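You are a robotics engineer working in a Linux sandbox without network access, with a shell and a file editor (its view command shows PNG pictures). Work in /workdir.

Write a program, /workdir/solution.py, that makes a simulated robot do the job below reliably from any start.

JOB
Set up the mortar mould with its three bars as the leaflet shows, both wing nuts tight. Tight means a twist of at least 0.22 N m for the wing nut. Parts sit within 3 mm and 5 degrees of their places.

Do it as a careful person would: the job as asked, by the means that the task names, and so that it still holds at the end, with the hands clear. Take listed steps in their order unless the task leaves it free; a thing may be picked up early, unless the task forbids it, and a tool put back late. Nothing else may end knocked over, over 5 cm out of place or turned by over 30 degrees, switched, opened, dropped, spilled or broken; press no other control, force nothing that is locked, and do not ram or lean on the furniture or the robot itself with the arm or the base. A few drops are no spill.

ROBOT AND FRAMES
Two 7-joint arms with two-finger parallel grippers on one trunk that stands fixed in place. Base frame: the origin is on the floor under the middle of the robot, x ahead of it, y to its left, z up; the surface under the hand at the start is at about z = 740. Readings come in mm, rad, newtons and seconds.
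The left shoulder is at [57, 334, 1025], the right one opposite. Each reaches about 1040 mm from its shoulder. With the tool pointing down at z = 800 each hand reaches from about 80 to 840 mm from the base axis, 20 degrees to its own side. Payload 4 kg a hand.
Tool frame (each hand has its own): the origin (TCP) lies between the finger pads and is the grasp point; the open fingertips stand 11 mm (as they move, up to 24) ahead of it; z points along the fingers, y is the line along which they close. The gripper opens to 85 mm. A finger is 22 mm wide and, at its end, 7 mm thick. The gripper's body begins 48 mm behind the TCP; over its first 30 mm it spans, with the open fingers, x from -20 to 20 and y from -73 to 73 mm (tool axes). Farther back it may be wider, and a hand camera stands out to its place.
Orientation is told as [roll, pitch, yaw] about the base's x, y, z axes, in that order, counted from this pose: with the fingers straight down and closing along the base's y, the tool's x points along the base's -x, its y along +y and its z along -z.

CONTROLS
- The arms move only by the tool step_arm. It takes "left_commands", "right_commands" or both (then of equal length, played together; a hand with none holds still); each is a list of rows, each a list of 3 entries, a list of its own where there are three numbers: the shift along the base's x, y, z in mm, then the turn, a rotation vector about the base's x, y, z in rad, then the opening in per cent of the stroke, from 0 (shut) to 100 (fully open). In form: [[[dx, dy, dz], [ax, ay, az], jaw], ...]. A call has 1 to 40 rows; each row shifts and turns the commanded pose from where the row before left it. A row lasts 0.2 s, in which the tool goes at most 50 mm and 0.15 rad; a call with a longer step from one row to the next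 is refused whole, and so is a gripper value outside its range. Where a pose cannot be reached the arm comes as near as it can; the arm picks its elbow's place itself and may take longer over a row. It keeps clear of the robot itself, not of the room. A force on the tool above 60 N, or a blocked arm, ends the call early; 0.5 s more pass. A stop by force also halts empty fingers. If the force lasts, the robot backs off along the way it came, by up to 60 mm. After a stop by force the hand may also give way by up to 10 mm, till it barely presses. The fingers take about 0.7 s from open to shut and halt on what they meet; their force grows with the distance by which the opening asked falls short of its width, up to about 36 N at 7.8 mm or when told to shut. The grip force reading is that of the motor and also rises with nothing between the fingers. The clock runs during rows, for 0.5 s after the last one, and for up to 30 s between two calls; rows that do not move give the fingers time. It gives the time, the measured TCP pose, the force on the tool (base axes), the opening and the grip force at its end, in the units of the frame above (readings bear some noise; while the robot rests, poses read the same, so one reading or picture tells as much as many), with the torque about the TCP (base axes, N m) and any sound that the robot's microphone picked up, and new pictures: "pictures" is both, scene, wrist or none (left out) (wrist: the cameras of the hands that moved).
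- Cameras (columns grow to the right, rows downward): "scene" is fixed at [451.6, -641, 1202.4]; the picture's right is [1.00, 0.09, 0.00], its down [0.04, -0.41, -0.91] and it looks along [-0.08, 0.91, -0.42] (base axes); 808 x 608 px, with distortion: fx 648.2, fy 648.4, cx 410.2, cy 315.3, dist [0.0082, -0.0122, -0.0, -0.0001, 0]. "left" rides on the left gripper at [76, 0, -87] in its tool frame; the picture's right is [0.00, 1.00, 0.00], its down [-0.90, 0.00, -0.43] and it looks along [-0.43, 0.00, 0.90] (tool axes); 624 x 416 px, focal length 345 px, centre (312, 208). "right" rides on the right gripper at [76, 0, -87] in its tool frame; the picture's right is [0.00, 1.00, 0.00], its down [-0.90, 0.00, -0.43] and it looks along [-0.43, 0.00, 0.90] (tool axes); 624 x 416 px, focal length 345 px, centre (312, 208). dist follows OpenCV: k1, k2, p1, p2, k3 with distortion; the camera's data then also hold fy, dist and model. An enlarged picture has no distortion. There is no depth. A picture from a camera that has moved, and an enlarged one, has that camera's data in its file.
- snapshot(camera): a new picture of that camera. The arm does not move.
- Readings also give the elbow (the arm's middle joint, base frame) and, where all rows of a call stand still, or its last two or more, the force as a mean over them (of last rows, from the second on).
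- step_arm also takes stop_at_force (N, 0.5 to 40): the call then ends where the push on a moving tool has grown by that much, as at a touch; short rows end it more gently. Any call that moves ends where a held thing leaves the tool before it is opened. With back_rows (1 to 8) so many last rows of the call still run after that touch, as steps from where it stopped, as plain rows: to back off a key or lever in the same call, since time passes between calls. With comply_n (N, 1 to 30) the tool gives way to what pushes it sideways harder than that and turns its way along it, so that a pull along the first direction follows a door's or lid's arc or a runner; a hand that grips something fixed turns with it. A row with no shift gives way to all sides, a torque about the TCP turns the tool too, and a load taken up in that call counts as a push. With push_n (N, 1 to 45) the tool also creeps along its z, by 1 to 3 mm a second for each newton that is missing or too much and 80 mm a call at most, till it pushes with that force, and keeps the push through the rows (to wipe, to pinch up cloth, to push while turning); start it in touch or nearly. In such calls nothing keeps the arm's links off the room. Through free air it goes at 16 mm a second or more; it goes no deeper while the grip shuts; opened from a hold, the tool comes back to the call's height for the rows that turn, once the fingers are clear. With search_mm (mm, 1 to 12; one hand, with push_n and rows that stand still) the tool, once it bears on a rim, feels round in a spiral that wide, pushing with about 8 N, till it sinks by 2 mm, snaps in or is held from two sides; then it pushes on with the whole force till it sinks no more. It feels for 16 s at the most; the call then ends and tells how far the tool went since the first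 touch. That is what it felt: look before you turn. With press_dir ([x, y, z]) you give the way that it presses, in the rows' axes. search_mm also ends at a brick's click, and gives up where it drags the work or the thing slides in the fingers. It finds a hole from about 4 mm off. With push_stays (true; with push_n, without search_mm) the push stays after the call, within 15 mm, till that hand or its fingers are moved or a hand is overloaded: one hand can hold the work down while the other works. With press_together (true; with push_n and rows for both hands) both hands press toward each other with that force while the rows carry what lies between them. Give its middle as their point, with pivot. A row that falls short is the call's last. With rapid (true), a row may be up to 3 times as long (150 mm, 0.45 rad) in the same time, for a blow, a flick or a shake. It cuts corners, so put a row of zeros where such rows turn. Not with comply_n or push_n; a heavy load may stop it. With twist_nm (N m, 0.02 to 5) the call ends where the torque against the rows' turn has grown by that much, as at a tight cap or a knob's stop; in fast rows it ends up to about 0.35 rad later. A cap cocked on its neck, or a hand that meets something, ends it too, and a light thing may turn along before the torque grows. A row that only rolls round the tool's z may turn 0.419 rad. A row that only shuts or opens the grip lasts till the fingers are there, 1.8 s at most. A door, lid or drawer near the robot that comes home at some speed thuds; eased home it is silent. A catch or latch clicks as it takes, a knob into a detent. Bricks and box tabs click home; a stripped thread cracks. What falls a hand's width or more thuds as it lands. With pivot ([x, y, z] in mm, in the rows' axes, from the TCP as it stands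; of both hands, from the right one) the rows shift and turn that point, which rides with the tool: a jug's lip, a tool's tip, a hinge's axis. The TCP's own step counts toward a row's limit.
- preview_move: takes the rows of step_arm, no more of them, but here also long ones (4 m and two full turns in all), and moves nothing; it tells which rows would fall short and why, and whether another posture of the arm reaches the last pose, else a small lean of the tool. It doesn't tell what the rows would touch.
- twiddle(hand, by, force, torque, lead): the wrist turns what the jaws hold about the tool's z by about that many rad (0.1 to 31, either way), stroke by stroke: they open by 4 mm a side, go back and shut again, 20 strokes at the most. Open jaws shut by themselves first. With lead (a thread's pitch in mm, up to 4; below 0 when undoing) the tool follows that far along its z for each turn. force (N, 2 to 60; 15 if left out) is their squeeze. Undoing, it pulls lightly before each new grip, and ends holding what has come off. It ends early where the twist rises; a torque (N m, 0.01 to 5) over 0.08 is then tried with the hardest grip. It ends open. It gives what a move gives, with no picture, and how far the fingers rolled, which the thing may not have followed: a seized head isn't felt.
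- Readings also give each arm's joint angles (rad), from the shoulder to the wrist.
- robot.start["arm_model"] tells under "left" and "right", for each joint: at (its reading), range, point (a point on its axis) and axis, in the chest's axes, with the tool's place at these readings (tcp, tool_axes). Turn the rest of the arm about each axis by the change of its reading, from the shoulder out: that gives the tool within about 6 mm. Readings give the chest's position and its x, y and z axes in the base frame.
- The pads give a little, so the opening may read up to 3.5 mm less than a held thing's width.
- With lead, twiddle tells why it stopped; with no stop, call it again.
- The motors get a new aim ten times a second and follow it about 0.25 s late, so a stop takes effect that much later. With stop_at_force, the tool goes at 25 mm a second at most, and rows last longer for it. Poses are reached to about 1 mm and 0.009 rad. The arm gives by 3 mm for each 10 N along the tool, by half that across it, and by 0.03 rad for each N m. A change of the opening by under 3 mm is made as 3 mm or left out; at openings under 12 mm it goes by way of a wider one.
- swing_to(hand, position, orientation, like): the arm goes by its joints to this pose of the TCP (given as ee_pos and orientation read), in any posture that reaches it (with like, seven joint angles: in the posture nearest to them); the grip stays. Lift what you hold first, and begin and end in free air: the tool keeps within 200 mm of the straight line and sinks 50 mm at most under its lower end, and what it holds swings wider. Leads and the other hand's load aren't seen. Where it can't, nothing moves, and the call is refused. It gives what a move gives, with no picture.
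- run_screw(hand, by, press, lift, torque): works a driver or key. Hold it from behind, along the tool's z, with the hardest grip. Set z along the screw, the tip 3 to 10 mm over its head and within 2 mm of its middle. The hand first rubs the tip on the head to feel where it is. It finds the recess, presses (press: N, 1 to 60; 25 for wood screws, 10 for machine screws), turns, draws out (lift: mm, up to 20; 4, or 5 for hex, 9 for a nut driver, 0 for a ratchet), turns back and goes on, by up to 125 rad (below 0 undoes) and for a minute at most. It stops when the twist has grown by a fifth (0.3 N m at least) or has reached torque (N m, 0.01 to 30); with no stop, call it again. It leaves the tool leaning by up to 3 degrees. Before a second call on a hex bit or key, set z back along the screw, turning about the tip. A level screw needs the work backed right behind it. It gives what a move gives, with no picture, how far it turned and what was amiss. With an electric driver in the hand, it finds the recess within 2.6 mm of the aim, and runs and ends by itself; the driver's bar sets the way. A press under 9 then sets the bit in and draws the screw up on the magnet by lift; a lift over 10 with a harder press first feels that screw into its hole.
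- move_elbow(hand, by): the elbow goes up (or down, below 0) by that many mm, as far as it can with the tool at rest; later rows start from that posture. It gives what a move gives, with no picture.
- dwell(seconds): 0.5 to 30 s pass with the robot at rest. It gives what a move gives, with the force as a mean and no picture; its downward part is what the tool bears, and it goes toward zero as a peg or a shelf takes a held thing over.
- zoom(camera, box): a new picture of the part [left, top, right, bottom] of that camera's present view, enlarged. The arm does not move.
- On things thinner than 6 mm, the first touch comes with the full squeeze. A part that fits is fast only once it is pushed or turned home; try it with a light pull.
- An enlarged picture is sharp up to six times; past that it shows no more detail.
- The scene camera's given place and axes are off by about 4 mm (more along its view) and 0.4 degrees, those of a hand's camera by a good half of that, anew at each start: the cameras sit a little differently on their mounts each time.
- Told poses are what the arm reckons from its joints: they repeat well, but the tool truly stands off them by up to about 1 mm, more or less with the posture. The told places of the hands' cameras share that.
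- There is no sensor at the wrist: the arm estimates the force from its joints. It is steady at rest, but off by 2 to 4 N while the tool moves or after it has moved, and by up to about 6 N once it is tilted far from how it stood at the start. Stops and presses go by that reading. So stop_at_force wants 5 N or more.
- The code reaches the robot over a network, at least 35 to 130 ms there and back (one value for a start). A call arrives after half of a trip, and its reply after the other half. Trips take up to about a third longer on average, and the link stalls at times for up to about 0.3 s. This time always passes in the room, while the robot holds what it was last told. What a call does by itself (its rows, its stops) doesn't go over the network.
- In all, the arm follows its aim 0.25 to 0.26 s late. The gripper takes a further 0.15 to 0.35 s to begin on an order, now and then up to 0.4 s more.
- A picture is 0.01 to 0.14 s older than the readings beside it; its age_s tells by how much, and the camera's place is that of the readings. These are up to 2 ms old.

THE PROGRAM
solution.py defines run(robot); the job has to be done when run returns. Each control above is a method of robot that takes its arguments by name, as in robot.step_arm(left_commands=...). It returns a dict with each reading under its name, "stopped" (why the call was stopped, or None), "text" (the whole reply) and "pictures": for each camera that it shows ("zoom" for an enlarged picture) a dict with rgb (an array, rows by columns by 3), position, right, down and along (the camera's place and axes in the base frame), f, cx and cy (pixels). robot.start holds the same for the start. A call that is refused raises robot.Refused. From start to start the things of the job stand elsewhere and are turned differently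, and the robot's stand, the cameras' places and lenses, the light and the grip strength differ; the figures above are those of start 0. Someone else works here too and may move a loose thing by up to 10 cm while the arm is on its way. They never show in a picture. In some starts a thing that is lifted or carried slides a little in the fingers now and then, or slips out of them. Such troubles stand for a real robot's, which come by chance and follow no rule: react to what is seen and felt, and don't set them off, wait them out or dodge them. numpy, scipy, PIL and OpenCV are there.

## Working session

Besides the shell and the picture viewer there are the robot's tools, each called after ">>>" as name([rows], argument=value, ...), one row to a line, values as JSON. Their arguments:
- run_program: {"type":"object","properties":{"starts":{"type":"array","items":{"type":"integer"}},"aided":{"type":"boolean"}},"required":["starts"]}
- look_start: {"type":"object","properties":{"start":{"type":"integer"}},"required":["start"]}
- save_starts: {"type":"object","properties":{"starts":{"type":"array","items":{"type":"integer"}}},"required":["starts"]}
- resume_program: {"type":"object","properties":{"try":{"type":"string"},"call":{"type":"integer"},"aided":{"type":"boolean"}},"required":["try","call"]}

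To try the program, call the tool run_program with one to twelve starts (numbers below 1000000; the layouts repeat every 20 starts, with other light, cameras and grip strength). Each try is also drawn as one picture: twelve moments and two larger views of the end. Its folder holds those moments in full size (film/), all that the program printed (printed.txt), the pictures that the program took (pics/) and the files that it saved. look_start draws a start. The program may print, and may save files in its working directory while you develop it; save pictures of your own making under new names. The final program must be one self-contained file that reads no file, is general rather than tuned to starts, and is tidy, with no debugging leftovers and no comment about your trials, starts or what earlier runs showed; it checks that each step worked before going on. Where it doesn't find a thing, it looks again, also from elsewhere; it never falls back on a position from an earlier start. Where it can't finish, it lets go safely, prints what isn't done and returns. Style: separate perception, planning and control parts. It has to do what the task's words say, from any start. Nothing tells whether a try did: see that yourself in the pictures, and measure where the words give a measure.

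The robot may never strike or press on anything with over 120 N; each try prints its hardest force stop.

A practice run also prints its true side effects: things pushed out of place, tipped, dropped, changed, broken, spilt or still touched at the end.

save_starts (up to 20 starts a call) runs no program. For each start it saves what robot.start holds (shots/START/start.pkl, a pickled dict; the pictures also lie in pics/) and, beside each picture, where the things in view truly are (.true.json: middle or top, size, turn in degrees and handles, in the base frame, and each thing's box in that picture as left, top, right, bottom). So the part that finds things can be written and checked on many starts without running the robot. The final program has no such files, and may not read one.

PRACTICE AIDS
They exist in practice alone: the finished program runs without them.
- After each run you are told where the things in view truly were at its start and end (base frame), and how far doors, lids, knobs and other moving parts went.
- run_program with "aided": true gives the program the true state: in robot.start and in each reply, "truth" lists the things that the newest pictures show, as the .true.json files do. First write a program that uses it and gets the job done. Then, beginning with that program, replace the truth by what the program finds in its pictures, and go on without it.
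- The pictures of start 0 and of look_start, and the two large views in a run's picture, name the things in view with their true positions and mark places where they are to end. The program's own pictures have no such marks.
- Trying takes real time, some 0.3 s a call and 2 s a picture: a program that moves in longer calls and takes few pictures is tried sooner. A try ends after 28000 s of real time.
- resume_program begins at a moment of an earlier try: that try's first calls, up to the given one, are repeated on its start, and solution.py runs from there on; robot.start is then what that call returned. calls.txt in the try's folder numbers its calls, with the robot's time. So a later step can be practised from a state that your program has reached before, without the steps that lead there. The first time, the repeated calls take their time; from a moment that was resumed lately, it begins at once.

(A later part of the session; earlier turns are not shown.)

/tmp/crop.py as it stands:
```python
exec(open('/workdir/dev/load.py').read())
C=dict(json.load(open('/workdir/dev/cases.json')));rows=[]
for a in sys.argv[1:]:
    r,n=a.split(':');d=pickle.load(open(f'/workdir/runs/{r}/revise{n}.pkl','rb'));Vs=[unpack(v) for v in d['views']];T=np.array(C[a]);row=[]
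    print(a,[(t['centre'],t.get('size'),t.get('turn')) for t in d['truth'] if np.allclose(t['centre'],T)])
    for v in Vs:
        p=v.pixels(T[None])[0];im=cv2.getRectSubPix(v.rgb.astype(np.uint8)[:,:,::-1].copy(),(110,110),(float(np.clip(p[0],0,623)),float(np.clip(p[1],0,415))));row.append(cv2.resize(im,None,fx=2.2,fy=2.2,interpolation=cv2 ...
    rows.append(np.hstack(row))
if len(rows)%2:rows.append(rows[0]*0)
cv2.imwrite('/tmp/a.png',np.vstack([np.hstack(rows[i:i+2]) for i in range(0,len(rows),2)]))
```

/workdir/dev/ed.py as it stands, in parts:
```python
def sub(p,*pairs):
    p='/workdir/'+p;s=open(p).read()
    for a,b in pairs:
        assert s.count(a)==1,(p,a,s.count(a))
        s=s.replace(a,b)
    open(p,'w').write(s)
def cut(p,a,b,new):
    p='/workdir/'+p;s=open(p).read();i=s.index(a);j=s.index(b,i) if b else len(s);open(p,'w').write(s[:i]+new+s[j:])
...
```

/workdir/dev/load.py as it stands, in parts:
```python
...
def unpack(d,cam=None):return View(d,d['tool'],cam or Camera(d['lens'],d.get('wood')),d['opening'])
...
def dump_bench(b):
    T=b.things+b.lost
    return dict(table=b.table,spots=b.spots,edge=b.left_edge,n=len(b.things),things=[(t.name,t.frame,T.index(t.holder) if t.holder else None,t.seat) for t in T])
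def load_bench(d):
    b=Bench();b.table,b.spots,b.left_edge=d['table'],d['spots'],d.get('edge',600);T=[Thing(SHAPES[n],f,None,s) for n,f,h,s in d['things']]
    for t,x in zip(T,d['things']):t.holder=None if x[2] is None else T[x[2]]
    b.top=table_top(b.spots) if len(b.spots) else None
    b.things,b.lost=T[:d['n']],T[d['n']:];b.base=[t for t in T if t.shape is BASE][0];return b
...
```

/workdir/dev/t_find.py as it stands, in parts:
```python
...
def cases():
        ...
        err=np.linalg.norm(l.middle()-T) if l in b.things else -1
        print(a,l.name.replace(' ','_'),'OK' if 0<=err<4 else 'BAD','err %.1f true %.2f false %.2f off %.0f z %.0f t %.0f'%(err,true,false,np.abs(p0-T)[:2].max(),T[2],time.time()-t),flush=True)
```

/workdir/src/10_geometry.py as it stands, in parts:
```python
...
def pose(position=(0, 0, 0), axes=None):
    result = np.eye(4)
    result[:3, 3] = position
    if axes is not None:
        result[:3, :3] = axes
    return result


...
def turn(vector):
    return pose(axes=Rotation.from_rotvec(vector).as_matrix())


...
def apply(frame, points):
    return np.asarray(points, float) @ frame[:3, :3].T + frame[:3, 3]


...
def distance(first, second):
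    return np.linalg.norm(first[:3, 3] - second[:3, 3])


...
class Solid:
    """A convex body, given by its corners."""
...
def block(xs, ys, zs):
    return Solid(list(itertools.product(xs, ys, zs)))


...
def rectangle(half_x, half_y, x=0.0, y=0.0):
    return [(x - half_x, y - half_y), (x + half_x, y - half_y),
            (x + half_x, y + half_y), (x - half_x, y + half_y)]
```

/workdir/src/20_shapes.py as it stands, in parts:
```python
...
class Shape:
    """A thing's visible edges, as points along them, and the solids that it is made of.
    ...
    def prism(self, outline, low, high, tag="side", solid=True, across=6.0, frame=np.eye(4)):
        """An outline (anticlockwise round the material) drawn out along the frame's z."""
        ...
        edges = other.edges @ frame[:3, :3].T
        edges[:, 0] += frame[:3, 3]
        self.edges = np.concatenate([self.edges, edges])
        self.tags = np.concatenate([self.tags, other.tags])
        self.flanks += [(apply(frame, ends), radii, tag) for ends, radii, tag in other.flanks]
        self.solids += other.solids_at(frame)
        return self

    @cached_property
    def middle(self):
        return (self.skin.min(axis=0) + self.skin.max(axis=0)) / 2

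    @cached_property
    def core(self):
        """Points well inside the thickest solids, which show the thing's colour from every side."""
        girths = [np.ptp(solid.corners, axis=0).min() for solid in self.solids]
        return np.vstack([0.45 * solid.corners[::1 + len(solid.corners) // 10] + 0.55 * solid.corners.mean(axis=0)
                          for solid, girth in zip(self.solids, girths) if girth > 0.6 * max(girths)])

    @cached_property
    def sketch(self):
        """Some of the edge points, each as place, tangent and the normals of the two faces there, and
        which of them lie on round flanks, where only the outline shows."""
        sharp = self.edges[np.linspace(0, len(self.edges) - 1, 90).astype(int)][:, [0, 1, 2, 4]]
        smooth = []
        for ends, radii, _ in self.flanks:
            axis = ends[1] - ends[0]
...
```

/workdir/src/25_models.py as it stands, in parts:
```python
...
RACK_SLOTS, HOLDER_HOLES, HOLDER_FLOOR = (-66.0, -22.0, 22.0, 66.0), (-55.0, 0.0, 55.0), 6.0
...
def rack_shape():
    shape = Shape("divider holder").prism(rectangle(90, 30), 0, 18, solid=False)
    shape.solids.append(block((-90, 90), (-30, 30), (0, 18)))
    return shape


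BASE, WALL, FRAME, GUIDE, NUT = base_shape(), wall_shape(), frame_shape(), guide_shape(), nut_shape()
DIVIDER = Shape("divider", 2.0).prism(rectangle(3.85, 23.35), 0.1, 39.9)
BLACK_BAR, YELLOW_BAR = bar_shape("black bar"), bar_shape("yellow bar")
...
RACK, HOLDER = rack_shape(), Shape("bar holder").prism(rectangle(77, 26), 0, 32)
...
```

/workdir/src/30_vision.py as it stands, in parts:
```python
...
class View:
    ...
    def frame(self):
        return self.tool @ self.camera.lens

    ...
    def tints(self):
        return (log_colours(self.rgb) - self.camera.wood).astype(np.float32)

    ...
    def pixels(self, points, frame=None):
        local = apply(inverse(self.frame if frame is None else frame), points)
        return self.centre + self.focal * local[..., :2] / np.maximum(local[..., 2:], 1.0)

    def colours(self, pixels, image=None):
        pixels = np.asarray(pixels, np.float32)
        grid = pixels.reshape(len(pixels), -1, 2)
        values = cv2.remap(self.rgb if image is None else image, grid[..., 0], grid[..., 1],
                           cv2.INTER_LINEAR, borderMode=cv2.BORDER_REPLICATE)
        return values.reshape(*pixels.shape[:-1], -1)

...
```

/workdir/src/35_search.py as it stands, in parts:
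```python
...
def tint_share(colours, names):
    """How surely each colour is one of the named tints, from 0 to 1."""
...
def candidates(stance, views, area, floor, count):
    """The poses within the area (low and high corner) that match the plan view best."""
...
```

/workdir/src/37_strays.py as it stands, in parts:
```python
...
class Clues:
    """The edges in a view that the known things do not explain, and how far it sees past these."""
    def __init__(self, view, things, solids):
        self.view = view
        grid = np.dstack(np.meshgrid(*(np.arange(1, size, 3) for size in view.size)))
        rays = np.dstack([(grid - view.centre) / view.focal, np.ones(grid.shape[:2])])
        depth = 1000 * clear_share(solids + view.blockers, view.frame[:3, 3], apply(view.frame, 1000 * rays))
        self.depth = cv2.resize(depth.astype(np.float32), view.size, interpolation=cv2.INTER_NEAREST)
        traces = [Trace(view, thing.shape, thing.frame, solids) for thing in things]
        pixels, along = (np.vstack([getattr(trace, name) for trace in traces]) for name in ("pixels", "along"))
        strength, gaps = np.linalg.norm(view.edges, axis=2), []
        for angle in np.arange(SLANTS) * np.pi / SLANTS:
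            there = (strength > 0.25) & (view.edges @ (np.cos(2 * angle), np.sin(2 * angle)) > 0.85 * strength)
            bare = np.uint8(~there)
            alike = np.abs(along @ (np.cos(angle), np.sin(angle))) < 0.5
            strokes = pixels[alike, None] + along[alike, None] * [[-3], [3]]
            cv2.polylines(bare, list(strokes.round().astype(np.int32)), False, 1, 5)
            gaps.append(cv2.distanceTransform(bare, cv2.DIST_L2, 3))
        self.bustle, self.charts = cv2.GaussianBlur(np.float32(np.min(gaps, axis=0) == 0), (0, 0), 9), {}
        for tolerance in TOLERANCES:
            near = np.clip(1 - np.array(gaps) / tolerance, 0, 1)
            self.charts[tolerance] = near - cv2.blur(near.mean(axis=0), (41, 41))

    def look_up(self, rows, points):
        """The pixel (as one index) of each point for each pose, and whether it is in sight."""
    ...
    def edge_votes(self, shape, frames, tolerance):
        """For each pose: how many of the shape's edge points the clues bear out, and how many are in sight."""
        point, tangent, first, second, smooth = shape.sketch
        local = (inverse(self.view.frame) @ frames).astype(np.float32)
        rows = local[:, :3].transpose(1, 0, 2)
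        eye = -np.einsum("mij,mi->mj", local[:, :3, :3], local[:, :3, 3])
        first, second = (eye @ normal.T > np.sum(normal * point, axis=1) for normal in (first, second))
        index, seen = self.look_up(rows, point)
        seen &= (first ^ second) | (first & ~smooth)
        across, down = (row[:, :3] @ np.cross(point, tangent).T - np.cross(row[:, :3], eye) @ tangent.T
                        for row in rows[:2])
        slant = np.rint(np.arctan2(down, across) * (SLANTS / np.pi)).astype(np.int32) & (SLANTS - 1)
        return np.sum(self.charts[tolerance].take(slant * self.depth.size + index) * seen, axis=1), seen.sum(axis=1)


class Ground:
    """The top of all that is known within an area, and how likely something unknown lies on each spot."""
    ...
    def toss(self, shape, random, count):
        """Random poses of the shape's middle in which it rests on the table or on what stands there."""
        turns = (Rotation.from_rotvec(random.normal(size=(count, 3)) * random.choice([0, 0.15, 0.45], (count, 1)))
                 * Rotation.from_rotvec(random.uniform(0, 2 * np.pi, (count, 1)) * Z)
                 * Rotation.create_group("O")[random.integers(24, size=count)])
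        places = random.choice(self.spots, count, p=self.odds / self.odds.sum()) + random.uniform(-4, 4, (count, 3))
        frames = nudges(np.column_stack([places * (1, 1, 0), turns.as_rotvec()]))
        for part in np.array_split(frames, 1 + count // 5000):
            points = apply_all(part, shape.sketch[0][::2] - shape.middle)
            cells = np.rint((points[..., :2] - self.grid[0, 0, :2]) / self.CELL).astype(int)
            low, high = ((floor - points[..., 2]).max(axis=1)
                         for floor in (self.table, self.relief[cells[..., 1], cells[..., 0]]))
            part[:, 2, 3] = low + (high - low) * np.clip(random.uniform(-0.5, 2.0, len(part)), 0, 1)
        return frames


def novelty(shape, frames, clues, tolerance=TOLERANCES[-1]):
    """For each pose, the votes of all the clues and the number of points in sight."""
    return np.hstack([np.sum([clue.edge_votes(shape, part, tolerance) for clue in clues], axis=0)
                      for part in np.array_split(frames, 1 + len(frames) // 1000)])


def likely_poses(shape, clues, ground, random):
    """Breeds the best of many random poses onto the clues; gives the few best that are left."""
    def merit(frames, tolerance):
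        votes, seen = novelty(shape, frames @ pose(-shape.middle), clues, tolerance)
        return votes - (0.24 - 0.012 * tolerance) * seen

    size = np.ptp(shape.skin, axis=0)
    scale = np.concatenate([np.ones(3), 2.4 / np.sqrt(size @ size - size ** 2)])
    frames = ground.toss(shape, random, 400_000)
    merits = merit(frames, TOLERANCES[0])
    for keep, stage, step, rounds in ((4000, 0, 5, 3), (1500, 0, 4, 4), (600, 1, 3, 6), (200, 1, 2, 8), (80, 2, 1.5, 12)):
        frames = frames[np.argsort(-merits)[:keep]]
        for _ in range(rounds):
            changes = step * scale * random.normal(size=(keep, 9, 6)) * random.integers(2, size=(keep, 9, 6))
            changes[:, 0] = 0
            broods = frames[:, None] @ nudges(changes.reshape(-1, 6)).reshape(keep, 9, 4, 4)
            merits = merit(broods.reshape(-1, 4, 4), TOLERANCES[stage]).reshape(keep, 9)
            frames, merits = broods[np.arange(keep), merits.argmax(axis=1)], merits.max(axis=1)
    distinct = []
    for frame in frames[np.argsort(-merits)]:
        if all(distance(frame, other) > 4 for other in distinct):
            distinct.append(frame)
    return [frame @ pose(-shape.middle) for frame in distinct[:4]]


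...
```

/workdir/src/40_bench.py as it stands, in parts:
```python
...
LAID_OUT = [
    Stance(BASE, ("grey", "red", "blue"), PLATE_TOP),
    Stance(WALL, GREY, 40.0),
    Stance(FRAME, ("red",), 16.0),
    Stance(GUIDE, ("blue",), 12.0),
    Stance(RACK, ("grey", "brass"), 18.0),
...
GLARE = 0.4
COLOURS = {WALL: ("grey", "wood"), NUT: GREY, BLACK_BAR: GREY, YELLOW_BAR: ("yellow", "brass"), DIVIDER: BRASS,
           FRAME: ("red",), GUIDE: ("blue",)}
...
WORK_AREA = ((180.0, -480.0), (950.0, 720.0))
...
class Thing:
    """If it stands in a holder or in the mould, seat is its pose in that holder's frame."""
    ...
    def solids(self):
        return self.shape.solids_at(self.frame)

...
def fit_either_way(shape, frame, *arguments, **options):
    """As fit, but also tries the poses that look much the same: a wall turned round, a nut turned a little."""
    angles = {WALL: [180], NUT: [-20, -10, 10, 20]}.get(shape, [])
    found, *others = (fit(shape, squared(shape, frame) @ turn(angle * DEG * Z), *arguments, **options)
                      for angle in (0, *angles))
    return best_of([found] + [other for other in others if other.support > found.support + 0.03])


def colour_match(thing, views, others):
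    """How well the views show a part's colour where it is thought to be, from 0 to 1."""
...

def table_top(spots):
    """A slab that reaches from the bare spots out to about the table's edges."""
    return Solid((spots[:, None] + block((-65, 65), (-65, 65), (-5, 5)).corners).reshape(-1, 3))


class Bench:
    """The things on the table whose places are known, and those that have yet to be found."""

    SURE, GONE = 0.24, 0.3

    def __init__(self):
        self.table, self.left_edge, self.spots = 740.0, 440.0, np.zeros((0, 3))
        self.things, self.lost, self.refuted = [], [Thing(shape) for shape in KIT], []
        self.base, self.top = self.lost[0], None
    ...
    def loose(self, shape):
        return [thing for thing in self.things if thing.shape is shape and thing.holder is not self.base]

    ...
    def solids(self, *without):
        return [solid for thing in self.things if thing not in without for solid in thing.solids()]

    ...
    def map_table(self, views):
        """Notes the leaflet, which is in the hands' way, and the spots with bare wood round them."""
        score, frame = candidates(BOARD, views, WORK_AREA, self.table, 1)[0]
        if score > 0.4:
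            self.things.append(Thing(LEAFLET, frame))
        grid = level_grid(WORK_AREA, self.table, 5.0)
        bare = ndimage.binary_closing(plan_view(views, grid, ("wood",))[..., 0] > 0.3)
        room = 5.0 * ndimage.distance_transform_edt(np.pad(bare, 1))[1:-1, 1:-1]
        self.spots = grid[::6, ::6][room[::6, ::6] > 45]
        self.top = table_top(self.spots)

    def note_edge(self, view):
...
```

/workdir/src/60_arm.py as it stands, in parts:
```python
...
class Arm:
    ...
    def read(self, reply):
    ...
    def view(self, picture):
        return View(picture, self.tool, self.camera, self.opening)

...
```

View /tmp/a.png

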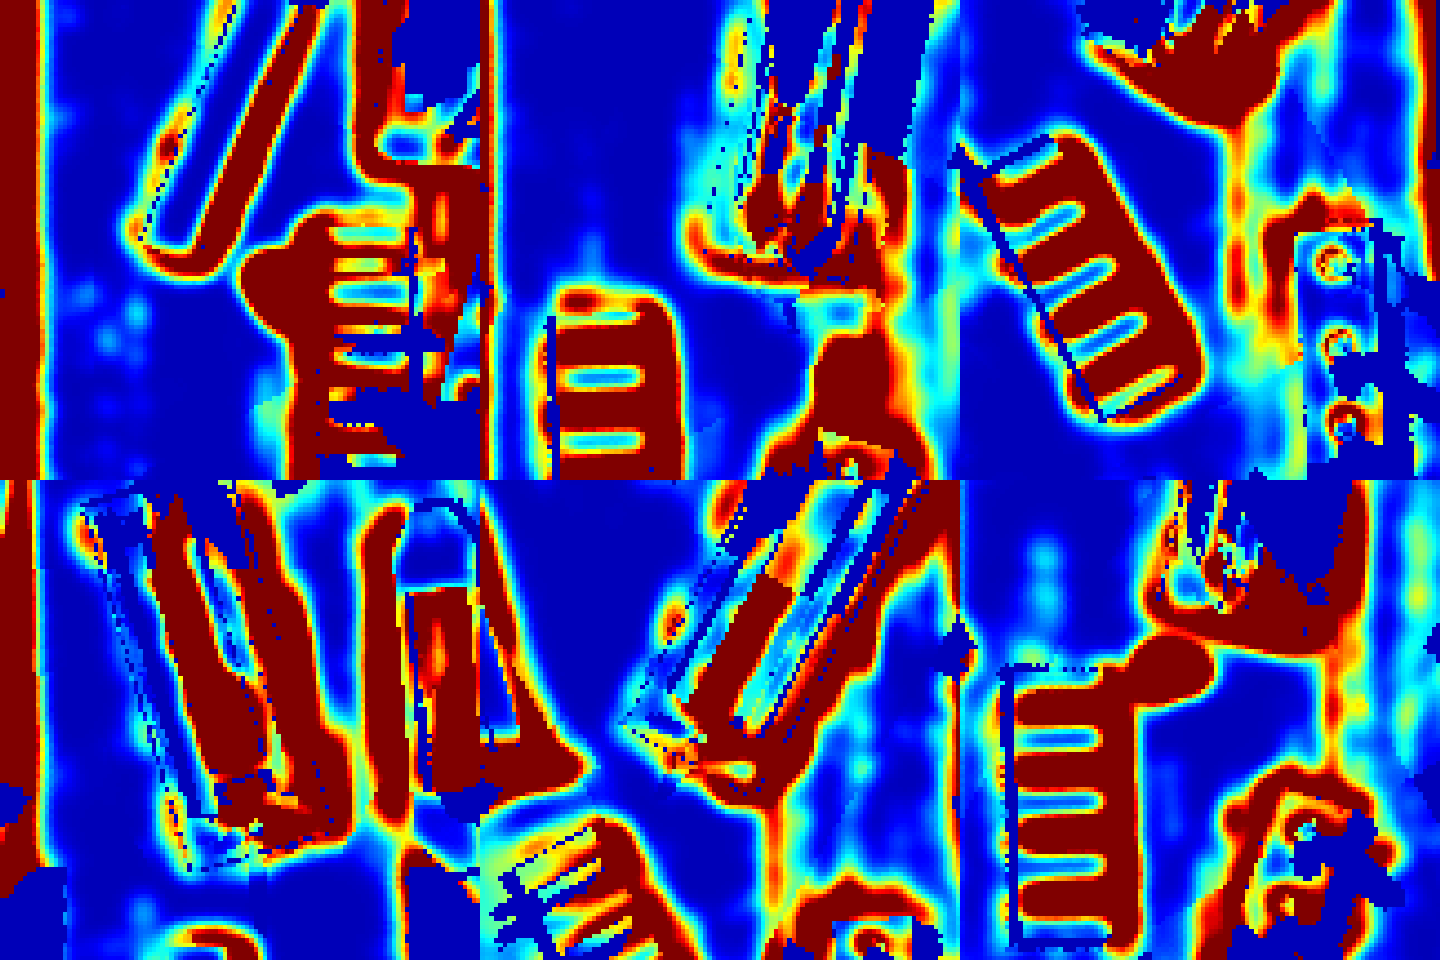

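```bash
cd /workdir && cat > /tmp/h.py <<'E'
exec(open('/workdir/dev/load.py').read())
C=dict(json.load(open('/workdir/dev/cases.json')))
for a in sys.argv[1:]:
    r,n=a.split(':');d=pickle.load(open(f'/workdir/runs/{r}/revise{n}.pkl','rb'));b=load_bench(d['bench']);Vs=[unpack(v) for v in d['views']];T=np.array(C[a]);sh=b.lost[0].shape
    so=b.solids();cl=[Clues(v,b.things,so) for v in Vs];g=Ground(cl,so,740,d['area'],b.is_open);rnd=np.random.default_rng(0)
    def rep(tag,fs):
        for f in fs[:2]:
            found=fit_either_way(sh,f,Vs,ANYHOW,so,axes=pose(apply(f,sh.middle)));v,s=novelty(sh,found.frame[None],cl).ravel()
            print(a,tag,'off %.0f'%np.linalg.norm(apply(f,sh.middle)-T),[ '%.0f/%.0f'%tuple(novelty(sh,f[None],cl,t).ravel()) for t in TOLERANCES],'sup %.2f merit %.2f col %.2f'%(found.support,.8*found.support*v/max(s,70),colour_match(Thing(sh,found.frame),Vs,so)))
    rep('free',likely_poses(sh,cl,g,rnd))
    g.odds=1e-12+(np.linalg.norm((g.spots-T)[:,:2],axis=1)<8);rep('true',likely_poses(sh,cl,g,rnd))
E
python3 /tmp/h.py 029_start5:4 029_start19:31 029_start2:19 029_start3:4 029_start2:8 029_start19:27; python3 /tmp/crop.py 029_start5:4 029_start19:31 029_start2:19 029_start3:4 029_start2:8 029_start19:27 >/dev/null
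```

```text
029_start5:4 free off 64 ['50/107', '56/107', '58/107'] sup 0.44 merit 0.15 col 0.09
029_start5:4 free off 72 ['56/101', '61/101', '56/101'] sup 0.51 merit 0.21 col 1.00
029_start5:4 true off 12 ['58/197', '68/197', '67/197'] sup 0.45 merit 0.10 col 1.00
029_start5:4 true off 11 ['56/199', '66/199', '66/199'] sup 0.44 merit 0.06 col 1.00
029_start19:31 free off 181 ['54/161', '64/161', '67/161'] sup 0.55 merit 0.16 col 1.00
029_start19:31 free off 144 ['48/125', '57/125', '59/125'] sup 0.42 merit 0.14 col 0.34
029_start19:31 true off 1 ['38/138', '51/138', '60/138'] sup 0.74 merit 0.22 col 1.00
029_start19:31 true off 4 ['37/135', '50/135', '58/135'] sup 0.74 merit 0.23 col 1.00
029_start2:19 free off 139 ['60/197', '68/197', '69/197'] sup 0.26 merit 0.03 col 1.00
029_start2:19 free off 138 ['58/195', '64/195', '66/195'] sup 0.28 merit 0.04 col 1.00
029_start2:19 true off 4 ['38/189', '56/189', '72/189'] sup 0.84 merit 0.25 col 1.00
029_start2:19 true off 13 ['41/181', '55/181', '66/181'] sup 0.45 merit 0.10 col 1.00
029_start3:4 free off 1 ['80/201', '104/201', '119/201'] sup 0.85 merit 0.38 col 1.00
029_start3:4 free off 121 ['96/198', '106/198', '102/198'] sup 0.29 merit 0.10 col 0.00
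029_start3:4 true off 3 ['83/204', '107/204', '121/204'] sup 0.85 merit 0.38 col 1.00
029_start2:8 free off 235 ['102/201', '108/201', '104/201'] sup 0.36 merit 0.12 col 0.00
029_start2:8 free off 235 ['100/201', '106/201', '99/201'] sup 0.36 merit 0.13 col 0.00
029_start2:8 true off 2 ['45/103', '61/103', '72/103'] sup 0.74 merit 0.40 col 1.00
029_start2:8 true off 7 ['45/106', '60/106', '71/106'] sup 0.71 merit 0.37 col 1.00
029_start19:27 free off 1 ['65/204', '86/204', '98/204'] sup 0.65 merit 0.22 col 1.00
029_start19:27 free off 4 ['62/200', '81/200', '91/200'] sup 0.64 merit 0.21 col 1.00
029_start19:27 true off 1 ['64/204', '86/204', '98/204'] sup 0.65 merit 0.22 col 1.00
```

View /tmp/a.png

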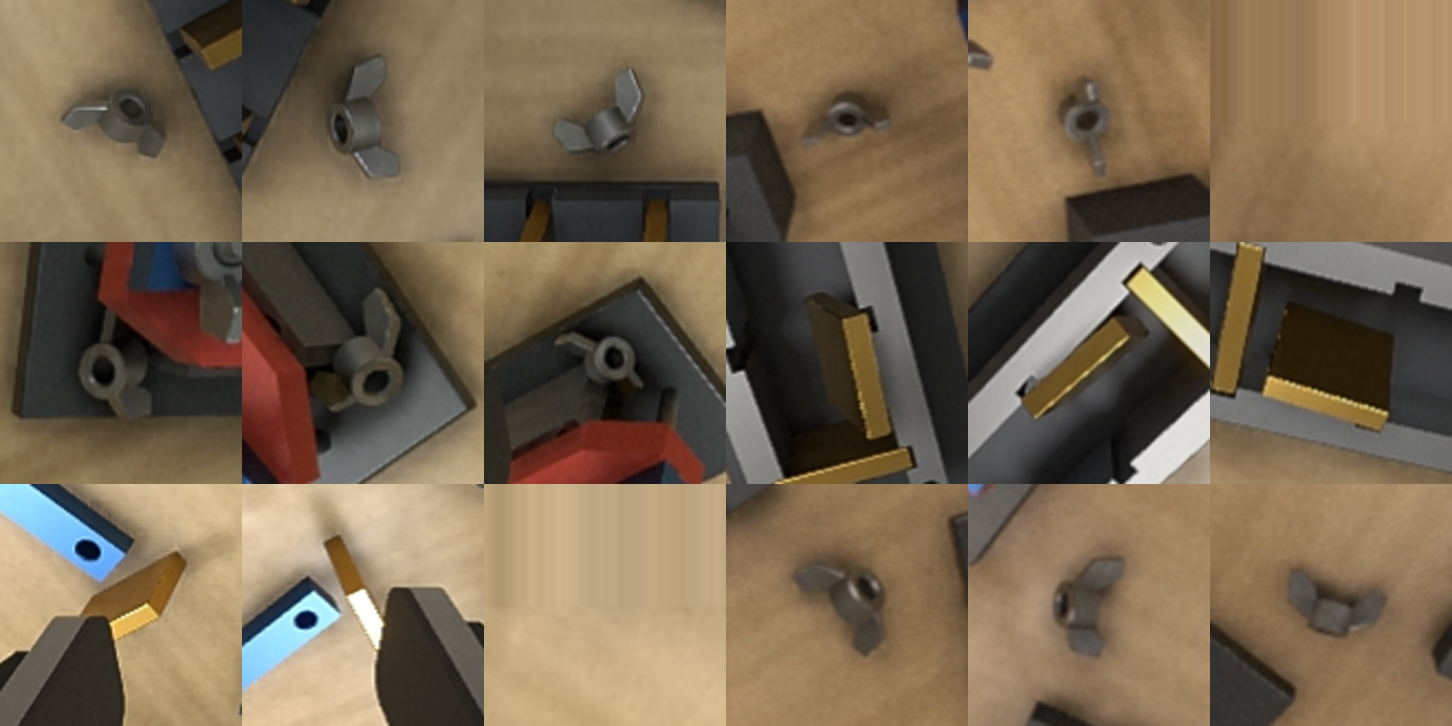

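```bash
cd /workdir && cat dev/ed.py; awk '{print $2,$3}' /tmp/f_old.txt | sort | uniq -c; grep BAD /tmp/f_old.txt | awk '$11<150'; python3 - <<'E'
exec(open('/workdir/dev/load.py').read())
d=pickle.load(open('/workdir/runs/029_start19/revise27.pkl','rb'));b=load_bench(d['bench']);Vs=[unpack(v) for v in d['views']]
ims=[]
for kind,z in((RACK,18),(HOLDER,32)):
    t=b.loose(kind)[0]
    g=np.dstack([*np.meshgrid(np.arange(-100,100,.25),np.arange(-40,40,.25)),np.full((320,800),z)])
    for v in Vs[:3]:
        ims.append(v.colours(v.pixels(apply(t.frame,g)))[:,:,::-1])
im=np.vstack([np.hstack([ims[i],ims[i+3]]) for i in range(3)])
cv2.imwrite('/tmp/a.png',np.clip(im*1.8,0,255).astype(np.uint8))
E
```

```text
def sub(p,*pairs):
    p='/workdir/'+p;s=open(p).read()
    for a,b in pairs:
        assert s.count(a)==1,(p,a,s.count(a))
        s=s.replace(a,b)
    open(p,'w').write(s)
def cut(p,a,b,new):
    p='/workdir/'+p;s=open(p).read();i=s.index(a);j=s.index(b,i) if b else len(s);open(p,'w').write(s[:i]+new+s[j:])
B='src/40_bench.py';Pn='src/50_planning.py';A='src/60_arm.py';J='src/70_job.py';M='src/25_models.py';V='src/30_vision.py';S='src/35_search.py';H='dev/harness.py'
     13 bar_guide OK
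      1 black_bar BAD
     17 black_bar OK
      5 divider BAD
     45 divider OK
      4 hopper_frame OK
      8 wall BAD
     47 wall OK
     13 wing_nut BAD
     68 wing_nut OK
      6 yellow_bar OK
029_start19:10 divider BAD err 4.5 true 0.43 false 0.00 off 25 z 744 t 5
029_start19:27 wing_nut BAD err -1.0 true 0.23 false 0.00 off 34 z 747 t 6
029_start19:31 wing_nut BAD err -1.0 true 0.00 false 0.20 off 92 z 750 t 5
029_start2:19 wing_nut BAD err -1.0 true 0.00 false 0.09 off 122 z 759 t 6
029_start2:5 wall BAD err 324.9 true 0.00 false 0.26 off 18 z 760 t 0
029_start2:8 divider BAD err -1.0 true 0.00 false 0.46 off 144 z 760 t 5
029_start3:4 divider BAD err -1.0 true 0.00 false 0.00 off 1 z 775 t 5
029_start5:10 wing_nut BAD err -1.0 true 0.00 false 0.05 off 34 z 747 t 5
029_start5:12 wing_nut BAD err -1.0 true 0.00 false 0.46 off 34 z 747 t 10
029_start5:18 wing_nut BAD err -1.0 true 0.00 false 0.19 off 76 z 747 t 5
029_start5:4 wing_nut BAD err -1.0 true 0.00 false 0.24 off 34 z 747 t 5
029_start5:6 wing_nut BAD err -1.0 true 0.00 false 0.07 off 34 z 747 t 5
029_start5:8 wing_nut BAD err -1.0 true 0.00 false 0.06 off 34 z 747 t 5
```

View /tmp/a.png

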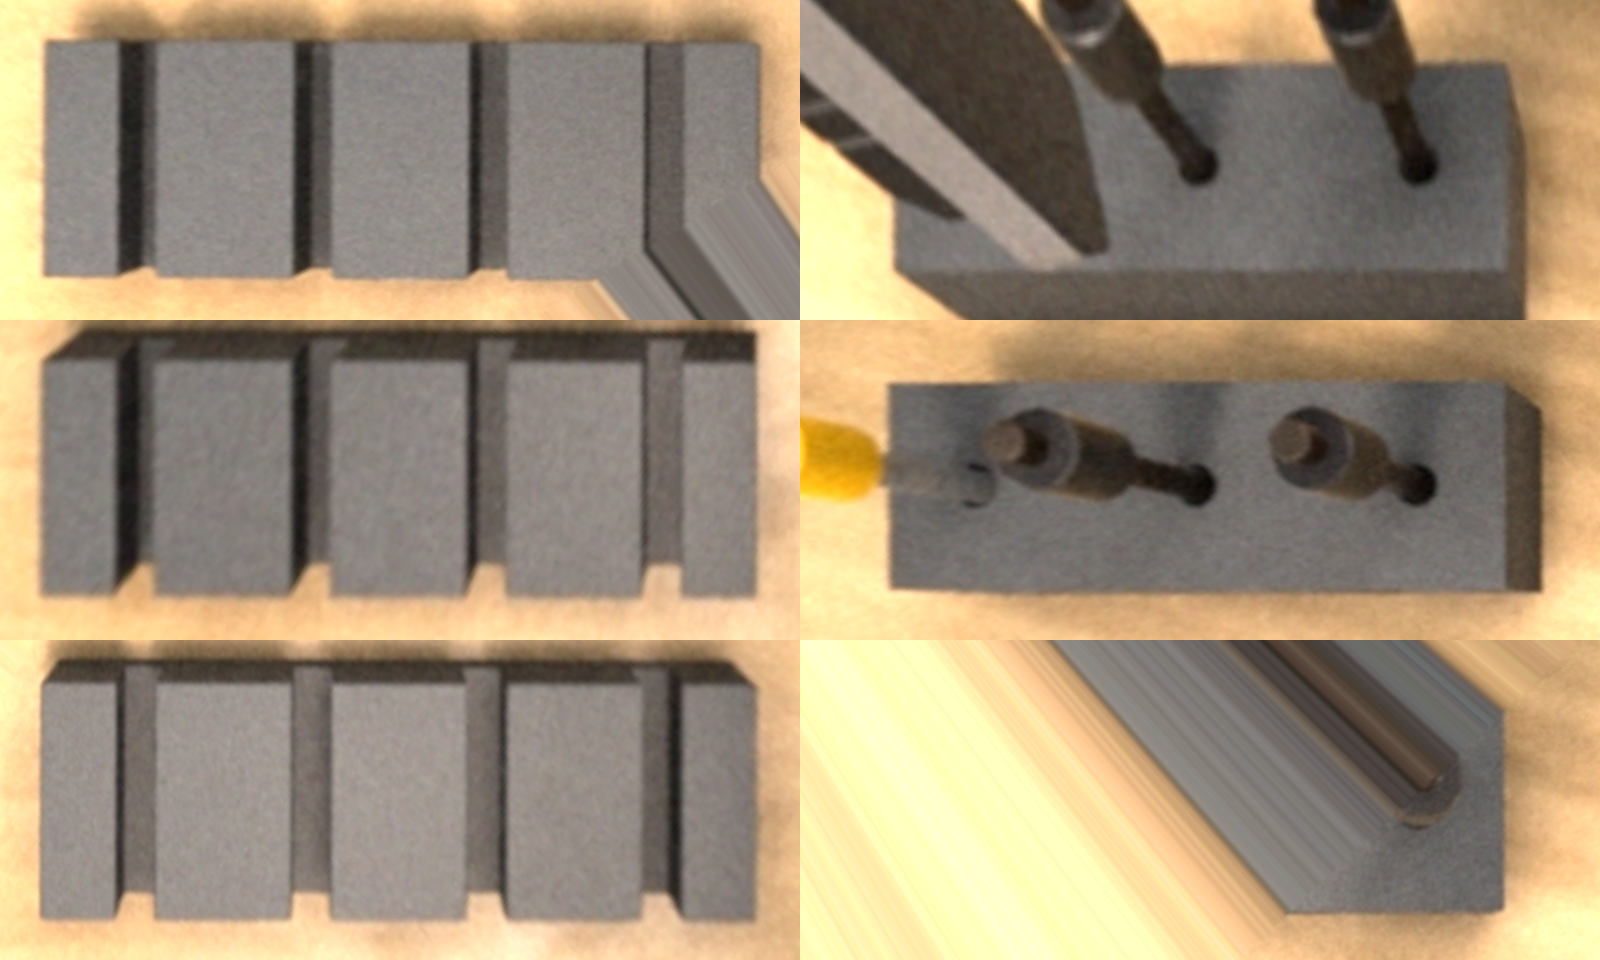

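```bash
cd /workdir && cp -r src src_old5 && python3 - <<'E'
exec(open('dev/ed.py').read())
R='src/37_strays.py'
sub(R,('''        turns = (Rotation.from_rotvec(random.normal(size=(count, 3)) * random.choice([0, 0.15, 0.45], (count, 1)))
                 * Rotation.from_rotvec(random.uniform(0, 2 * np.pi, (count, 1)) * Z)
                 * Rotation.create_group("O")[random.integers(24, size=count)])
''','''        turns = (Rotation.from_rotvec(random.normal(size=(count, 3)) * random.choice([0, 0.15, 0.45], (count, 1)))
                 * Rotation.from_rotvec(random.uniform(0, 2 * np.pi, (count, 1)) * Z)
                 * shape.rests[random.integers(len(shape.rests), size=count)])
'''),
('''def likely_poses(shape''','''def fittest(frames, merits, count):
    """The best of the poses, but only a few from each group of those that are placed much alike."""
    frames = frames[np.argsort(-merits)[:50 * count]]
    groups = np.unique(np.column_stack([frames[:, :2, 3] / 30, frames[:, 2, 2]]).round(), axis=0,
                       return_inverse=True)[1].ravel()
    order = np.argsort(groups, kind="stable")
    ranks = np.arange(len(order)) - np.searchsorted(groups[order], groups[order])
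    return frames[np.sort(order[ranks < count / 24])[:count]]


def likely_poses(shape'''),
('''        frames = frames[np.argsort(-merits)[:keep]]
''','''        frames = fittest(frames, merits, keep)
        keep = len(frames)
'''),
('''    distinct = []
    for frame in frames[np.argsort(-merits)]:
        if all(distance(frame, other) > 4 for other in distinct):
            distinct.append(frame)
    return [frame @ pose(-shape.middle) for frame in distinct[:4]]
''','''    return fittest(frames, merits, 12) @ pose(-shape.middle)
'''))
sub('src/20_shapes.py',('''    @cached_property
    def sketch(self):''','''    @cached_property
    def rests(self):
        """The turns that lay it on a level surface, on the faces of its hull, each as often as that is large."""
        hull = ConvexHull(self.skin)
        first, second, third = hull.points[hull.simplices.T]
        sizes = np.cumsum(np.linalg.norm(np.cross(second - first, third - first), axis=1) ** 0.5)
        normals = hull.equations[np.searchsorted(sizes, np.linspace(0, sizes[-1], 300)), :3]
        return Rotation.concatenate([Rotation.align_vectors([-Z], [normal])[0] for normal in normals])

    @cached_property
    def sketch(self):'''))
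E
python3 - <<'E'
exec(open('/workdir/dev/load.py').read())
for s in (NUT,WALL,DIVIDER,FRAME,GUIDE,BLACK_BAR):
    n=s.rests.inv().apply(-Z);u,c=np.unique(np.abs(n[:,:2]).round(1).tolist() and np.column_stack([np.abs(n[:,:2]),n[:,2]]).round(1),axis=0,return_counts=True);o=np.argsort(-c)[:8]
    print(s.name,[(u[i].tolist(),int(c[i])) for i in o])
E
python3 /tmp/h.py 029_start5:4 029_start19:31 029_start2:19 029_start3:4 029_start2:8 029_start19:27
```

```text
wing nut [([0.0, 0.0, -1.0], 61), ([0.3, 0.9, 0.0], 28), ([0.4, 0.9, -0.1], 24), ([0.0, 0.9, 0.5], 20), ([0.1, 0.9, 0.5], 18), ([0.6, 0.0, -0.8], 14), ([1.0, 0.0, -0.1], 14), ([0.2, 1.0, 0.0], 13)]
wall [([0.0, 1.0, -0.0], 166), ([0.0, 0.0, -1.0], 46), ([0.0, 0.0, 1.0], 46), ([1.0, 0.0, -0.0], 42)]
divider [([1.0, 0.0, -0.0], 162), ([0.0, 1.0, -0.0], 66), ([0.0, 0.0, 1.0], 36), ([0.0, 0.0, -1.0], 36)]
hopper frame [([0.0, 0.0, 1.0], 101), ([0.0, 0.0, -1.0], 76), ([0.0, 1.0, -0.0], 56), ([0.6, 0.8, -0.0], 43), ([1.0, 0.0, -0.0], 19), ([0.1, 0.5, 0.9], 2), ([0.3, 0.2, 0.9], 2), ([0.1, 0.8, 0.6], 1)]
bar guide [([0.0, 1.0, -0.0], 114), ([0.0, 0.0, 1.0], 90), ([0.0, 0.0, -1.0], 60), ([1.0, 0.0, -0.0], 32), ([0.4, 0.4, 0.8], 2), ([0.5, 0.1, 0.9], 2)]
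black bar [([0.6, 0.8, -0.1], 16), ([0.9, 0.4, -0.1], 15), ([0.8, 0.6, -0.1], 14), ([0.0, 0.0, 1.0], 12), ([0.7, 0.7, -0.1], 11), ([0.2, 1.0, -0.1], 11), ([0.1, 1.0, -0.1], 11), ([0.0, 0.0, -1.0], 11)]
029_start5:4 free off 1 ['52/205', '72/205', '88/205'] sup 0.76 merit 0.25 col 1.00
029_start5:4 free off 2 ['50/198', '69/198', '85/198'] sup 0.75 merit 0.26 col 1.00
029_start5:4 true off 2 ['51/199', '71/199', '88/199'] sup 0.76 merit 0.26 col 1.00
029_start5:4 true off 2 ['51/202', '72/202', '87/202'] sup 0.76 merit 0.26 col 1.00
029_start19:31 free off 144 ['53/137', '59/137', '62/137'] sup 0.42 merit 0.10 col 0.11
029_start19:31 free off 179 ['51/153', '61/153', '65/153'] sup 0.52 merit 0.16 col 1.00
029_start19:31 true off 1 ['38/138', '52/138', '61/138'] sup 0.74 merit 0.23 col 1.00
029_start19:31 true off 3 ['37/135', '50/135', '59/135'] sup 0.74 merit 0.22 col 1.00
029_start2:19 free off 146 ['52/159', '60/159', '64/159'] sup 0.33 merit 0.09 col 0.00
029_start2:19 free off 168 ['40/101', '49/101', '52/101'] sup 0.57 merit 0.20 col 1.00
029_start2:19 true off 2 ['37/187', '56/187', '75/187'] sup 0.84 merit 0.25 col 1.00
029_start2:19 true off 13 ['39/168', '53/168', '62/168'] sup 0.51 merit 0.11 col 1.00
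029_start3:4 free off 3 ['82/204', '106/204', '121/204'] sup 0.85 merit 0.38 col 1.00
029_start3:4 free off 106 ['94/204', '105/204', '105/204'] sup 0.26 merit 0.09 col 0.00
029_start3:4 true off 4 ['82/203', '107/203', '121/203'] sup 0.85 merit 0.38 col 1.00
029_start3:4 true off 1 ['70/186', '86/186', '87/186'] sup 0.54 merit 0.18 col 1.00
029_start2:8 free off 120 ['100/178', '98/178', '100/178'] sup 0.41 merit 0.17 col 0.00
029_start2:8 free off 163 ['91/158', '95/158', '95/158'] sup 0.47 merit 0.15 col 0.00
029_start2:8 true off 3 ['46/103', '61/103', '72/103'] sup 0.76 merit 0.40 col 1.00
029_start2:8 true off 2 ['44/99', '59/99', '70/99'] sup 0.88 merit 0.49 col 1.00
029_start19:27 free off 1 ['63/198', '84/198', '97/198'] sup 0.64 merit 0.22 col 1.00
029_start19:27 free off 1 ['63/201', '83/201', '96/201'] sup 0.65 merit 0.22 col 1.00
029_start19:27 true off 0 ['64/201', '85/201', '97/201'] sup 0.65 merit 0.22 col 1.00
029_start19:27 true off 1 ['63/198', '83/198', '95/198'] sup 0.64 merit 0.22 col 1.00
```

```bash
cd /workdir && python3 - <<'E'
exec(open('dev/ed.py').read())
R='src/37_strays.py'
sub(R,('''        self.bustle, self.charts = cv2.GaussianBlur(np.float32(np.min(gaps, axis=0) == 0), (0, 0), 9), {}
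''','''        self.bustle, self.charts = cv2.GaussianBlur(np.float32(np.min(gaps, axis=0) == 0), (0, 0), 9), {}
        self.paints = {shape: np.maximum(tint_share(view.tints, tints), view.tints[..., 2] > GLARE)
                       + tint_share(view.tints, tints[:1]) * (self.depth > 999) for shape, tints in COLOURS.items()}
'''),
('''        return np.sum(self.charts[tolerance].take(slant * self.depth.size + index) * seen, axis=1), seen.sum(axis=1)
''','''        votes = np.sum(self.charts[tolerance].take(slant * self.depth.size + index) * seen, axis=1)
        index, shown = self.look_up(rows, np.float32(shape.core[:12]))
        paint = (np.sum(self.paints[shape].take(index) * shown, axis=1) + 0.5) / (shown.sum(axis=1) + 1)
        return votes * np.interp(paint, (0, 0.5, 1, 2), (0, 1, 1, 1.5)), seen.sum(axis=1)
'''))
sub(M,('''    shape = Shape("divider holder").prism(rectangle(90, 30), 0, 18, solid=False)
    shape.solids.append(block((-90, 90), (-30, 30), (0, 18)))
    return shape
''','''    comb = [(-90, 0), (90, 0), (90, 18)]
    for x in RACK_SLOTS[::-1]:
        comb += [(x + 4.7, 18), (x + 4.7, HOLDER_FLOOR), (x - 4.7, HOLDER_FLOOR), (x - 4.7, 18)]
    return Shape("divider holder").prism(comb + [(-90, 18)], -30, 30, frame=turn(90 * DEG * X))
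'''))
E
python3 -c "
exec(open('/workdir/dev/load.py').read())
print([(s.name,len(s.core)) for s in COLOURS])"
python3 /tmp/h.py 029_start5:4 029_start19:31 029_start2:19 029_start3:4 029_start2:8 029_start19:27 | awk 'NR%4!=0'
```

```text
[('wall', 8), ('wing nut', 8), ('black bar', 8), ('yellow bar', 8), ('divider', 8), ('hopper frame', 12), ('bar guide', 8)]
029_start5:4 free off 3 ['69/202', '96/202', '117/202'] sup 0.76 merit 0.33 col 1.00
029_start5:4 free off 1 ['66/199', '93/199', '113/199'] sup 0.76 merit 0.33 col 1.00
029_start5:4 true off 3 ['68/199', '96/199', '118/199'] sup 0.75 merit 0.34 col 1.00
029_start19:31 free off 3 ['47/135', '64/135', '73/135'] sup 0.69 merit 0.24 col 1.00
029_start19:31 free off 1 ['46/133', '62/133', '70/133'] sup 0.69 merit 0.23 col 1.00
029_start19:31 true off 1 ['45/135', '61/135', '71/135'] sup 0.74 merit 0.26 col 1.00
029_start2:19 free off 16 ['41/168', '52/168', '62/168'] sup 0.37 merit 0.08 col 1.00
029_start2:19 free off 16 ['39/170', '51/170', '60/170'] sup 0.45 merit 0.10 col 1.00
029_start2:19 true off 2 ['38/188', '57/188', '75/188'] sup 0.84 merit 0.25 col 1.00
029_start3:4 free off 3 ['81/204', '104/204', '117/204'] sup 0.85 merit 0.38 col 1.00
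029_start3:4 free off 1 ['71/186', '86/186', '86/186'] sup 0.55 merit 0.18 col 1.00
029_start3:4 true off 2 ['82/204', '105/204', '119/204'] sup 0.85 merit 0.38 col 1.00
029_start2:8 free off 9 ['57/106', '76/106', '87/106'] sup 0.71 merit 0.46 col 1.00
029_start2:8 free off 7 ['56/106', '75/106', '86/106'] sup 0.75 merit 0.47 col 1.00
029_start2:8 true off 8 ['57/104', '76/104', '87/104'] sup 0.72 merit 0.45 col 1.00
029_start19:27 free off 2 ['85/207', '112/207', '125/207'] sup 0.68 merit 0.32 col 1.00
029_start19:27 free off 1 ['80/193', '106/193', '121/193'] sup 0.65 merit 0.30 col 1.00
029_start19:27 true off 2 ['82/200', '108/200', '123/200'] sup 0.65 merit 0.29 col 1.00
```

```bash
cd /workdir && python3 - <<'E'
exec(open('dev/ed.py').read())
cut(B,'def table_top(spots)','class Bench','')
sub(B,('''        self.top = table_top(self.spots)
''','''        patches = ndimage.label(room > 10)[0]
        widest = grid[patches == np.bincount(patches[patches > 0]).argmax()]
        self.top = Solid((widest[:, None] + block((-15, 15), (-15, 15), (-5, 5)).corners).reshape(-1, 3))
'''),('"""Notes the leaflet, which is in the hands\' way, and the spots with bare wood round them."""','"""Notes the leaflet, which is in the hands\' way, the spots with bare wood round them and the table\'s top."""'))
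sub('dev/load.py',("edge=b.left_edge,","edge=b.left_edge,top=None if b.top is None else b.top.planes,"),
("b.top=table_top(b.spots) if len(b.spots) else None","b.top=Solid([[0,0,0]],d['top']) if d.get('top') is not None else block((240,1000),(-500,b.left_edge+10),(735,745))"))
E
cat > /tmp/top.py <<'E'
exec(open('/workdir/dev/load.py').read())
seen={}
for f in sorted(_g.glob('/workdir/runs/0[23][0-9]_*/revise*.pkl'))[::-1]:
    k=int(f.split('start')[1].split('/')[0])
    if k in seen or not f.endswith(('revise0.pkl','revise1.pkl')):continue
    d=pickle.load(open(f,'rb'))
    if len(d['views'])!=10 or d['bench']['n']>1:continue
    seen[k]=f;Vs=[unpack(v) for v in d['views']];b=Bench();b.map_table(Vs);t=time.time()
    S=[];_a=Bench.accept
    for stance in LAID_OUT[4:5]:
        for score,frame in candidates(stance,Vs,WORK_AREA,740,3):
            found=fit_either_way(stance.shape,frame,Vs);S.append(round(score*found.support,2))
    print(k,b.top.corners.min(0)[:2],b.top.corners.max(0)[:2],len(b.top.planes),S,flush=True)
E
python3 /tmp/top.py
```

```text
5 [ 215. -480.] [950. 635.] 12 [np.float64(0.43), np.float64(0.21), np.float64(0.22)]
3 [ 365. -480.] [950. 585.] 11 [np.float64(0.4), np.float64(0.14), np.float64(0.19)]
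2 [ 215. -480.] [950. 635.] 12 [np.float64(0.43), np.float64(0.19), np.float64(0.19)]
19 [ 265. -480.] [950. 590.] 14 [np.float64(0.4), np.float64(0.18), np.float64(0.22)]
18 [ 315. -480.] [950. 695.] 14 [np.float64(0.43), np.float64(0.19), np.float64(0.22)]
16 [ 215. -480.] [950. 720.] 12 [np.float64(0.35), np.float64(0.15), np.float64(0.14)]
15 [ 265. -480.] [950. 690.] 12 [np.float64(0.38), np.float64(0.17), np.float64(0.14)]
14 [ 310. -480.] [950. 580.] 11 [np.float64(0.38), np.float64(0.13), np.float64(0.13)]
12 [ 265. -480.] [950. 685.] 12 [np.float64(0.48), np.float64(0.11), np.float64(0.22)]
9 [ 265. -480.] [950. 635.] 12 [np.float64(0.46), np.float64(0.17), np.float64(0.09)]
8 [ 315. -480.] [950. 585.] 11 [np.float64(0.43), np.float64(0.14), np.float64(0.17)]
7 [ 255. -480.] [950. 640.] 14 [np.float64(0.45), np.float64(0.13), np.float64(0.15)]
10 [ 265. -480.] [950. 590.] 10 [np.float64(0.45), np.float64(0.25), np.float64(0.15)]
1 [ 255. -480.] [950. 590.] 15 [np.float64(0.44), np.float64(0.17), np.float64(0.21)]
0 [ 265. -480.] [950. 720.] 11 [np.float64(0.38), np.float64(0.21), np.float64(0.2)]
4 [ 315. -480.] [950. 690.] 12 [np.float64(0.33), np.float64(0.14), np.float64(0.17)]
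11 [ 215. -480.] [950. 690.] 12 [np.float64(0.45), np.float64(0.16), np.float64(0.19)]
6 [ 255. -480.] [950. 540.] 15 [np.float64(0.48), np.float64(0.22), np.float64(0.2)]
13 [ 195. -480.] [950. 690.] 12 [np.float64(0.18), np.float64(0.39), np.float64(0.26)]
```

```bash
cd /workdir && cat > /tmp/top.py <<'E'
exec(open('/workdir/dev/load.py').read())
seen={}
OLD=Shape("divider holder").prism(rectangle(90, 30), 0, 18)
for f in sorted(_g.glob('/workdir/runs/0[23][0-9]_*/revise*.pkl'))[::-1]:
    k=int(f.split('start')[1].split('/')[0])
    if k in seen or not f.endswith(('revise0.pkl','revise1.pkl')):continue
    d=pickle.load(open(f,'rb'))
    if len(d['views'])!=10 or d['bench']['n']>1:continue
    seen[k]=f;Vs=[unpack(v) for v in d['views']];stance=LAID_OUT[4]
    T=[t for t in d['truth'] if 'divider' in t['name'] and 'brass' not in t['name']]
    Cn=candidates(stance,Vs,WORK_AREA,740,4);o=[]
    for sh in (OLD,RACK):
        R=[(score,fit_either_way(sh,frame,Vs)) for score,frame in Cn];R.sort(key=lambda r:-r[0]*r[1].support)
        o.append('%.2f(sup %.2f) %.2f at %s'%(R[0][0]*R[0][1].support,R[0][1].support,R[1][0]*R[1][1].support,R[0][1].frame[:2,3].round(1)))
    print(k,*o,T[0]['centre'] if T else '',flush=True)
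E
python3 /tmp/top.py
```

```text
5 0.46(sup 0.71) 0.27 at [451.6 -66.6] 0.43(sup 0.66) 0.23 at [451.5 -67.4] 
3 0.45(sup 0.71) 0.29 at [ 481.1 -149.9] 0.40(sup 0.62) 0.19 at [ 481.4 -148.2] [481.0, -149.0, 749.0]
2 0.46(sup 0.77) 0.31 at [390.5 -92.2] 0.43(sup 0.73) 0.20 at [390.9 -92.8] 
19 0.42(sup 0.71) 0.31 at [ 360.8 -153.1] 0.40(sup 0.67) 0.22 at [ 360.5 -153. ] 
18 0.43(sup 0.69) 0.29 at [ 523.7 -106.4] 0.43(sup 0.69) 0.24 at [ 523.4 -106.1] [523.0, -106.0, 749.0]
16 0.41(sup 0.70) 0.29 at [324.2 -47.8] 0.35(sup 0.59) 0.15 at [324.8 -48.8] 
15 0.42(sup 0.70) 0.25 at [ 488.6 -113. ] 0.38(sup 0.64) 0.17 at [ 488.9 -112.7] 
14 0.38(sup 0.63) 0.25 at [ 453.4 -213.8] 0.38(sup 0.63) 0.19 at [ 453.7 -213.8] [455.0, -214.0, 749.0]
12 0.50(sup 0.81) 0.32 at [ 376.4 -100. ] 0.48(sup 0.77) 0.22 at [376.3 -99.8] Traceback (most recent call last):
  File "/tmp/top.py", line 10, in <module>
    T=[t for t in d['truth'] if 'divider' in t['name'] and 'brass' not in t['name']]
                  ~^^^^^^^^^
TypeError: 'NoneType' object is not iterable
```

```bash
cd /workdir && time dev/find_all | awk '$3!="BAD" || $11<150'
```

```text
Still running in the background as job /tmp/bash_jobs.1000/4c043242d582 (pid 7547).
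```

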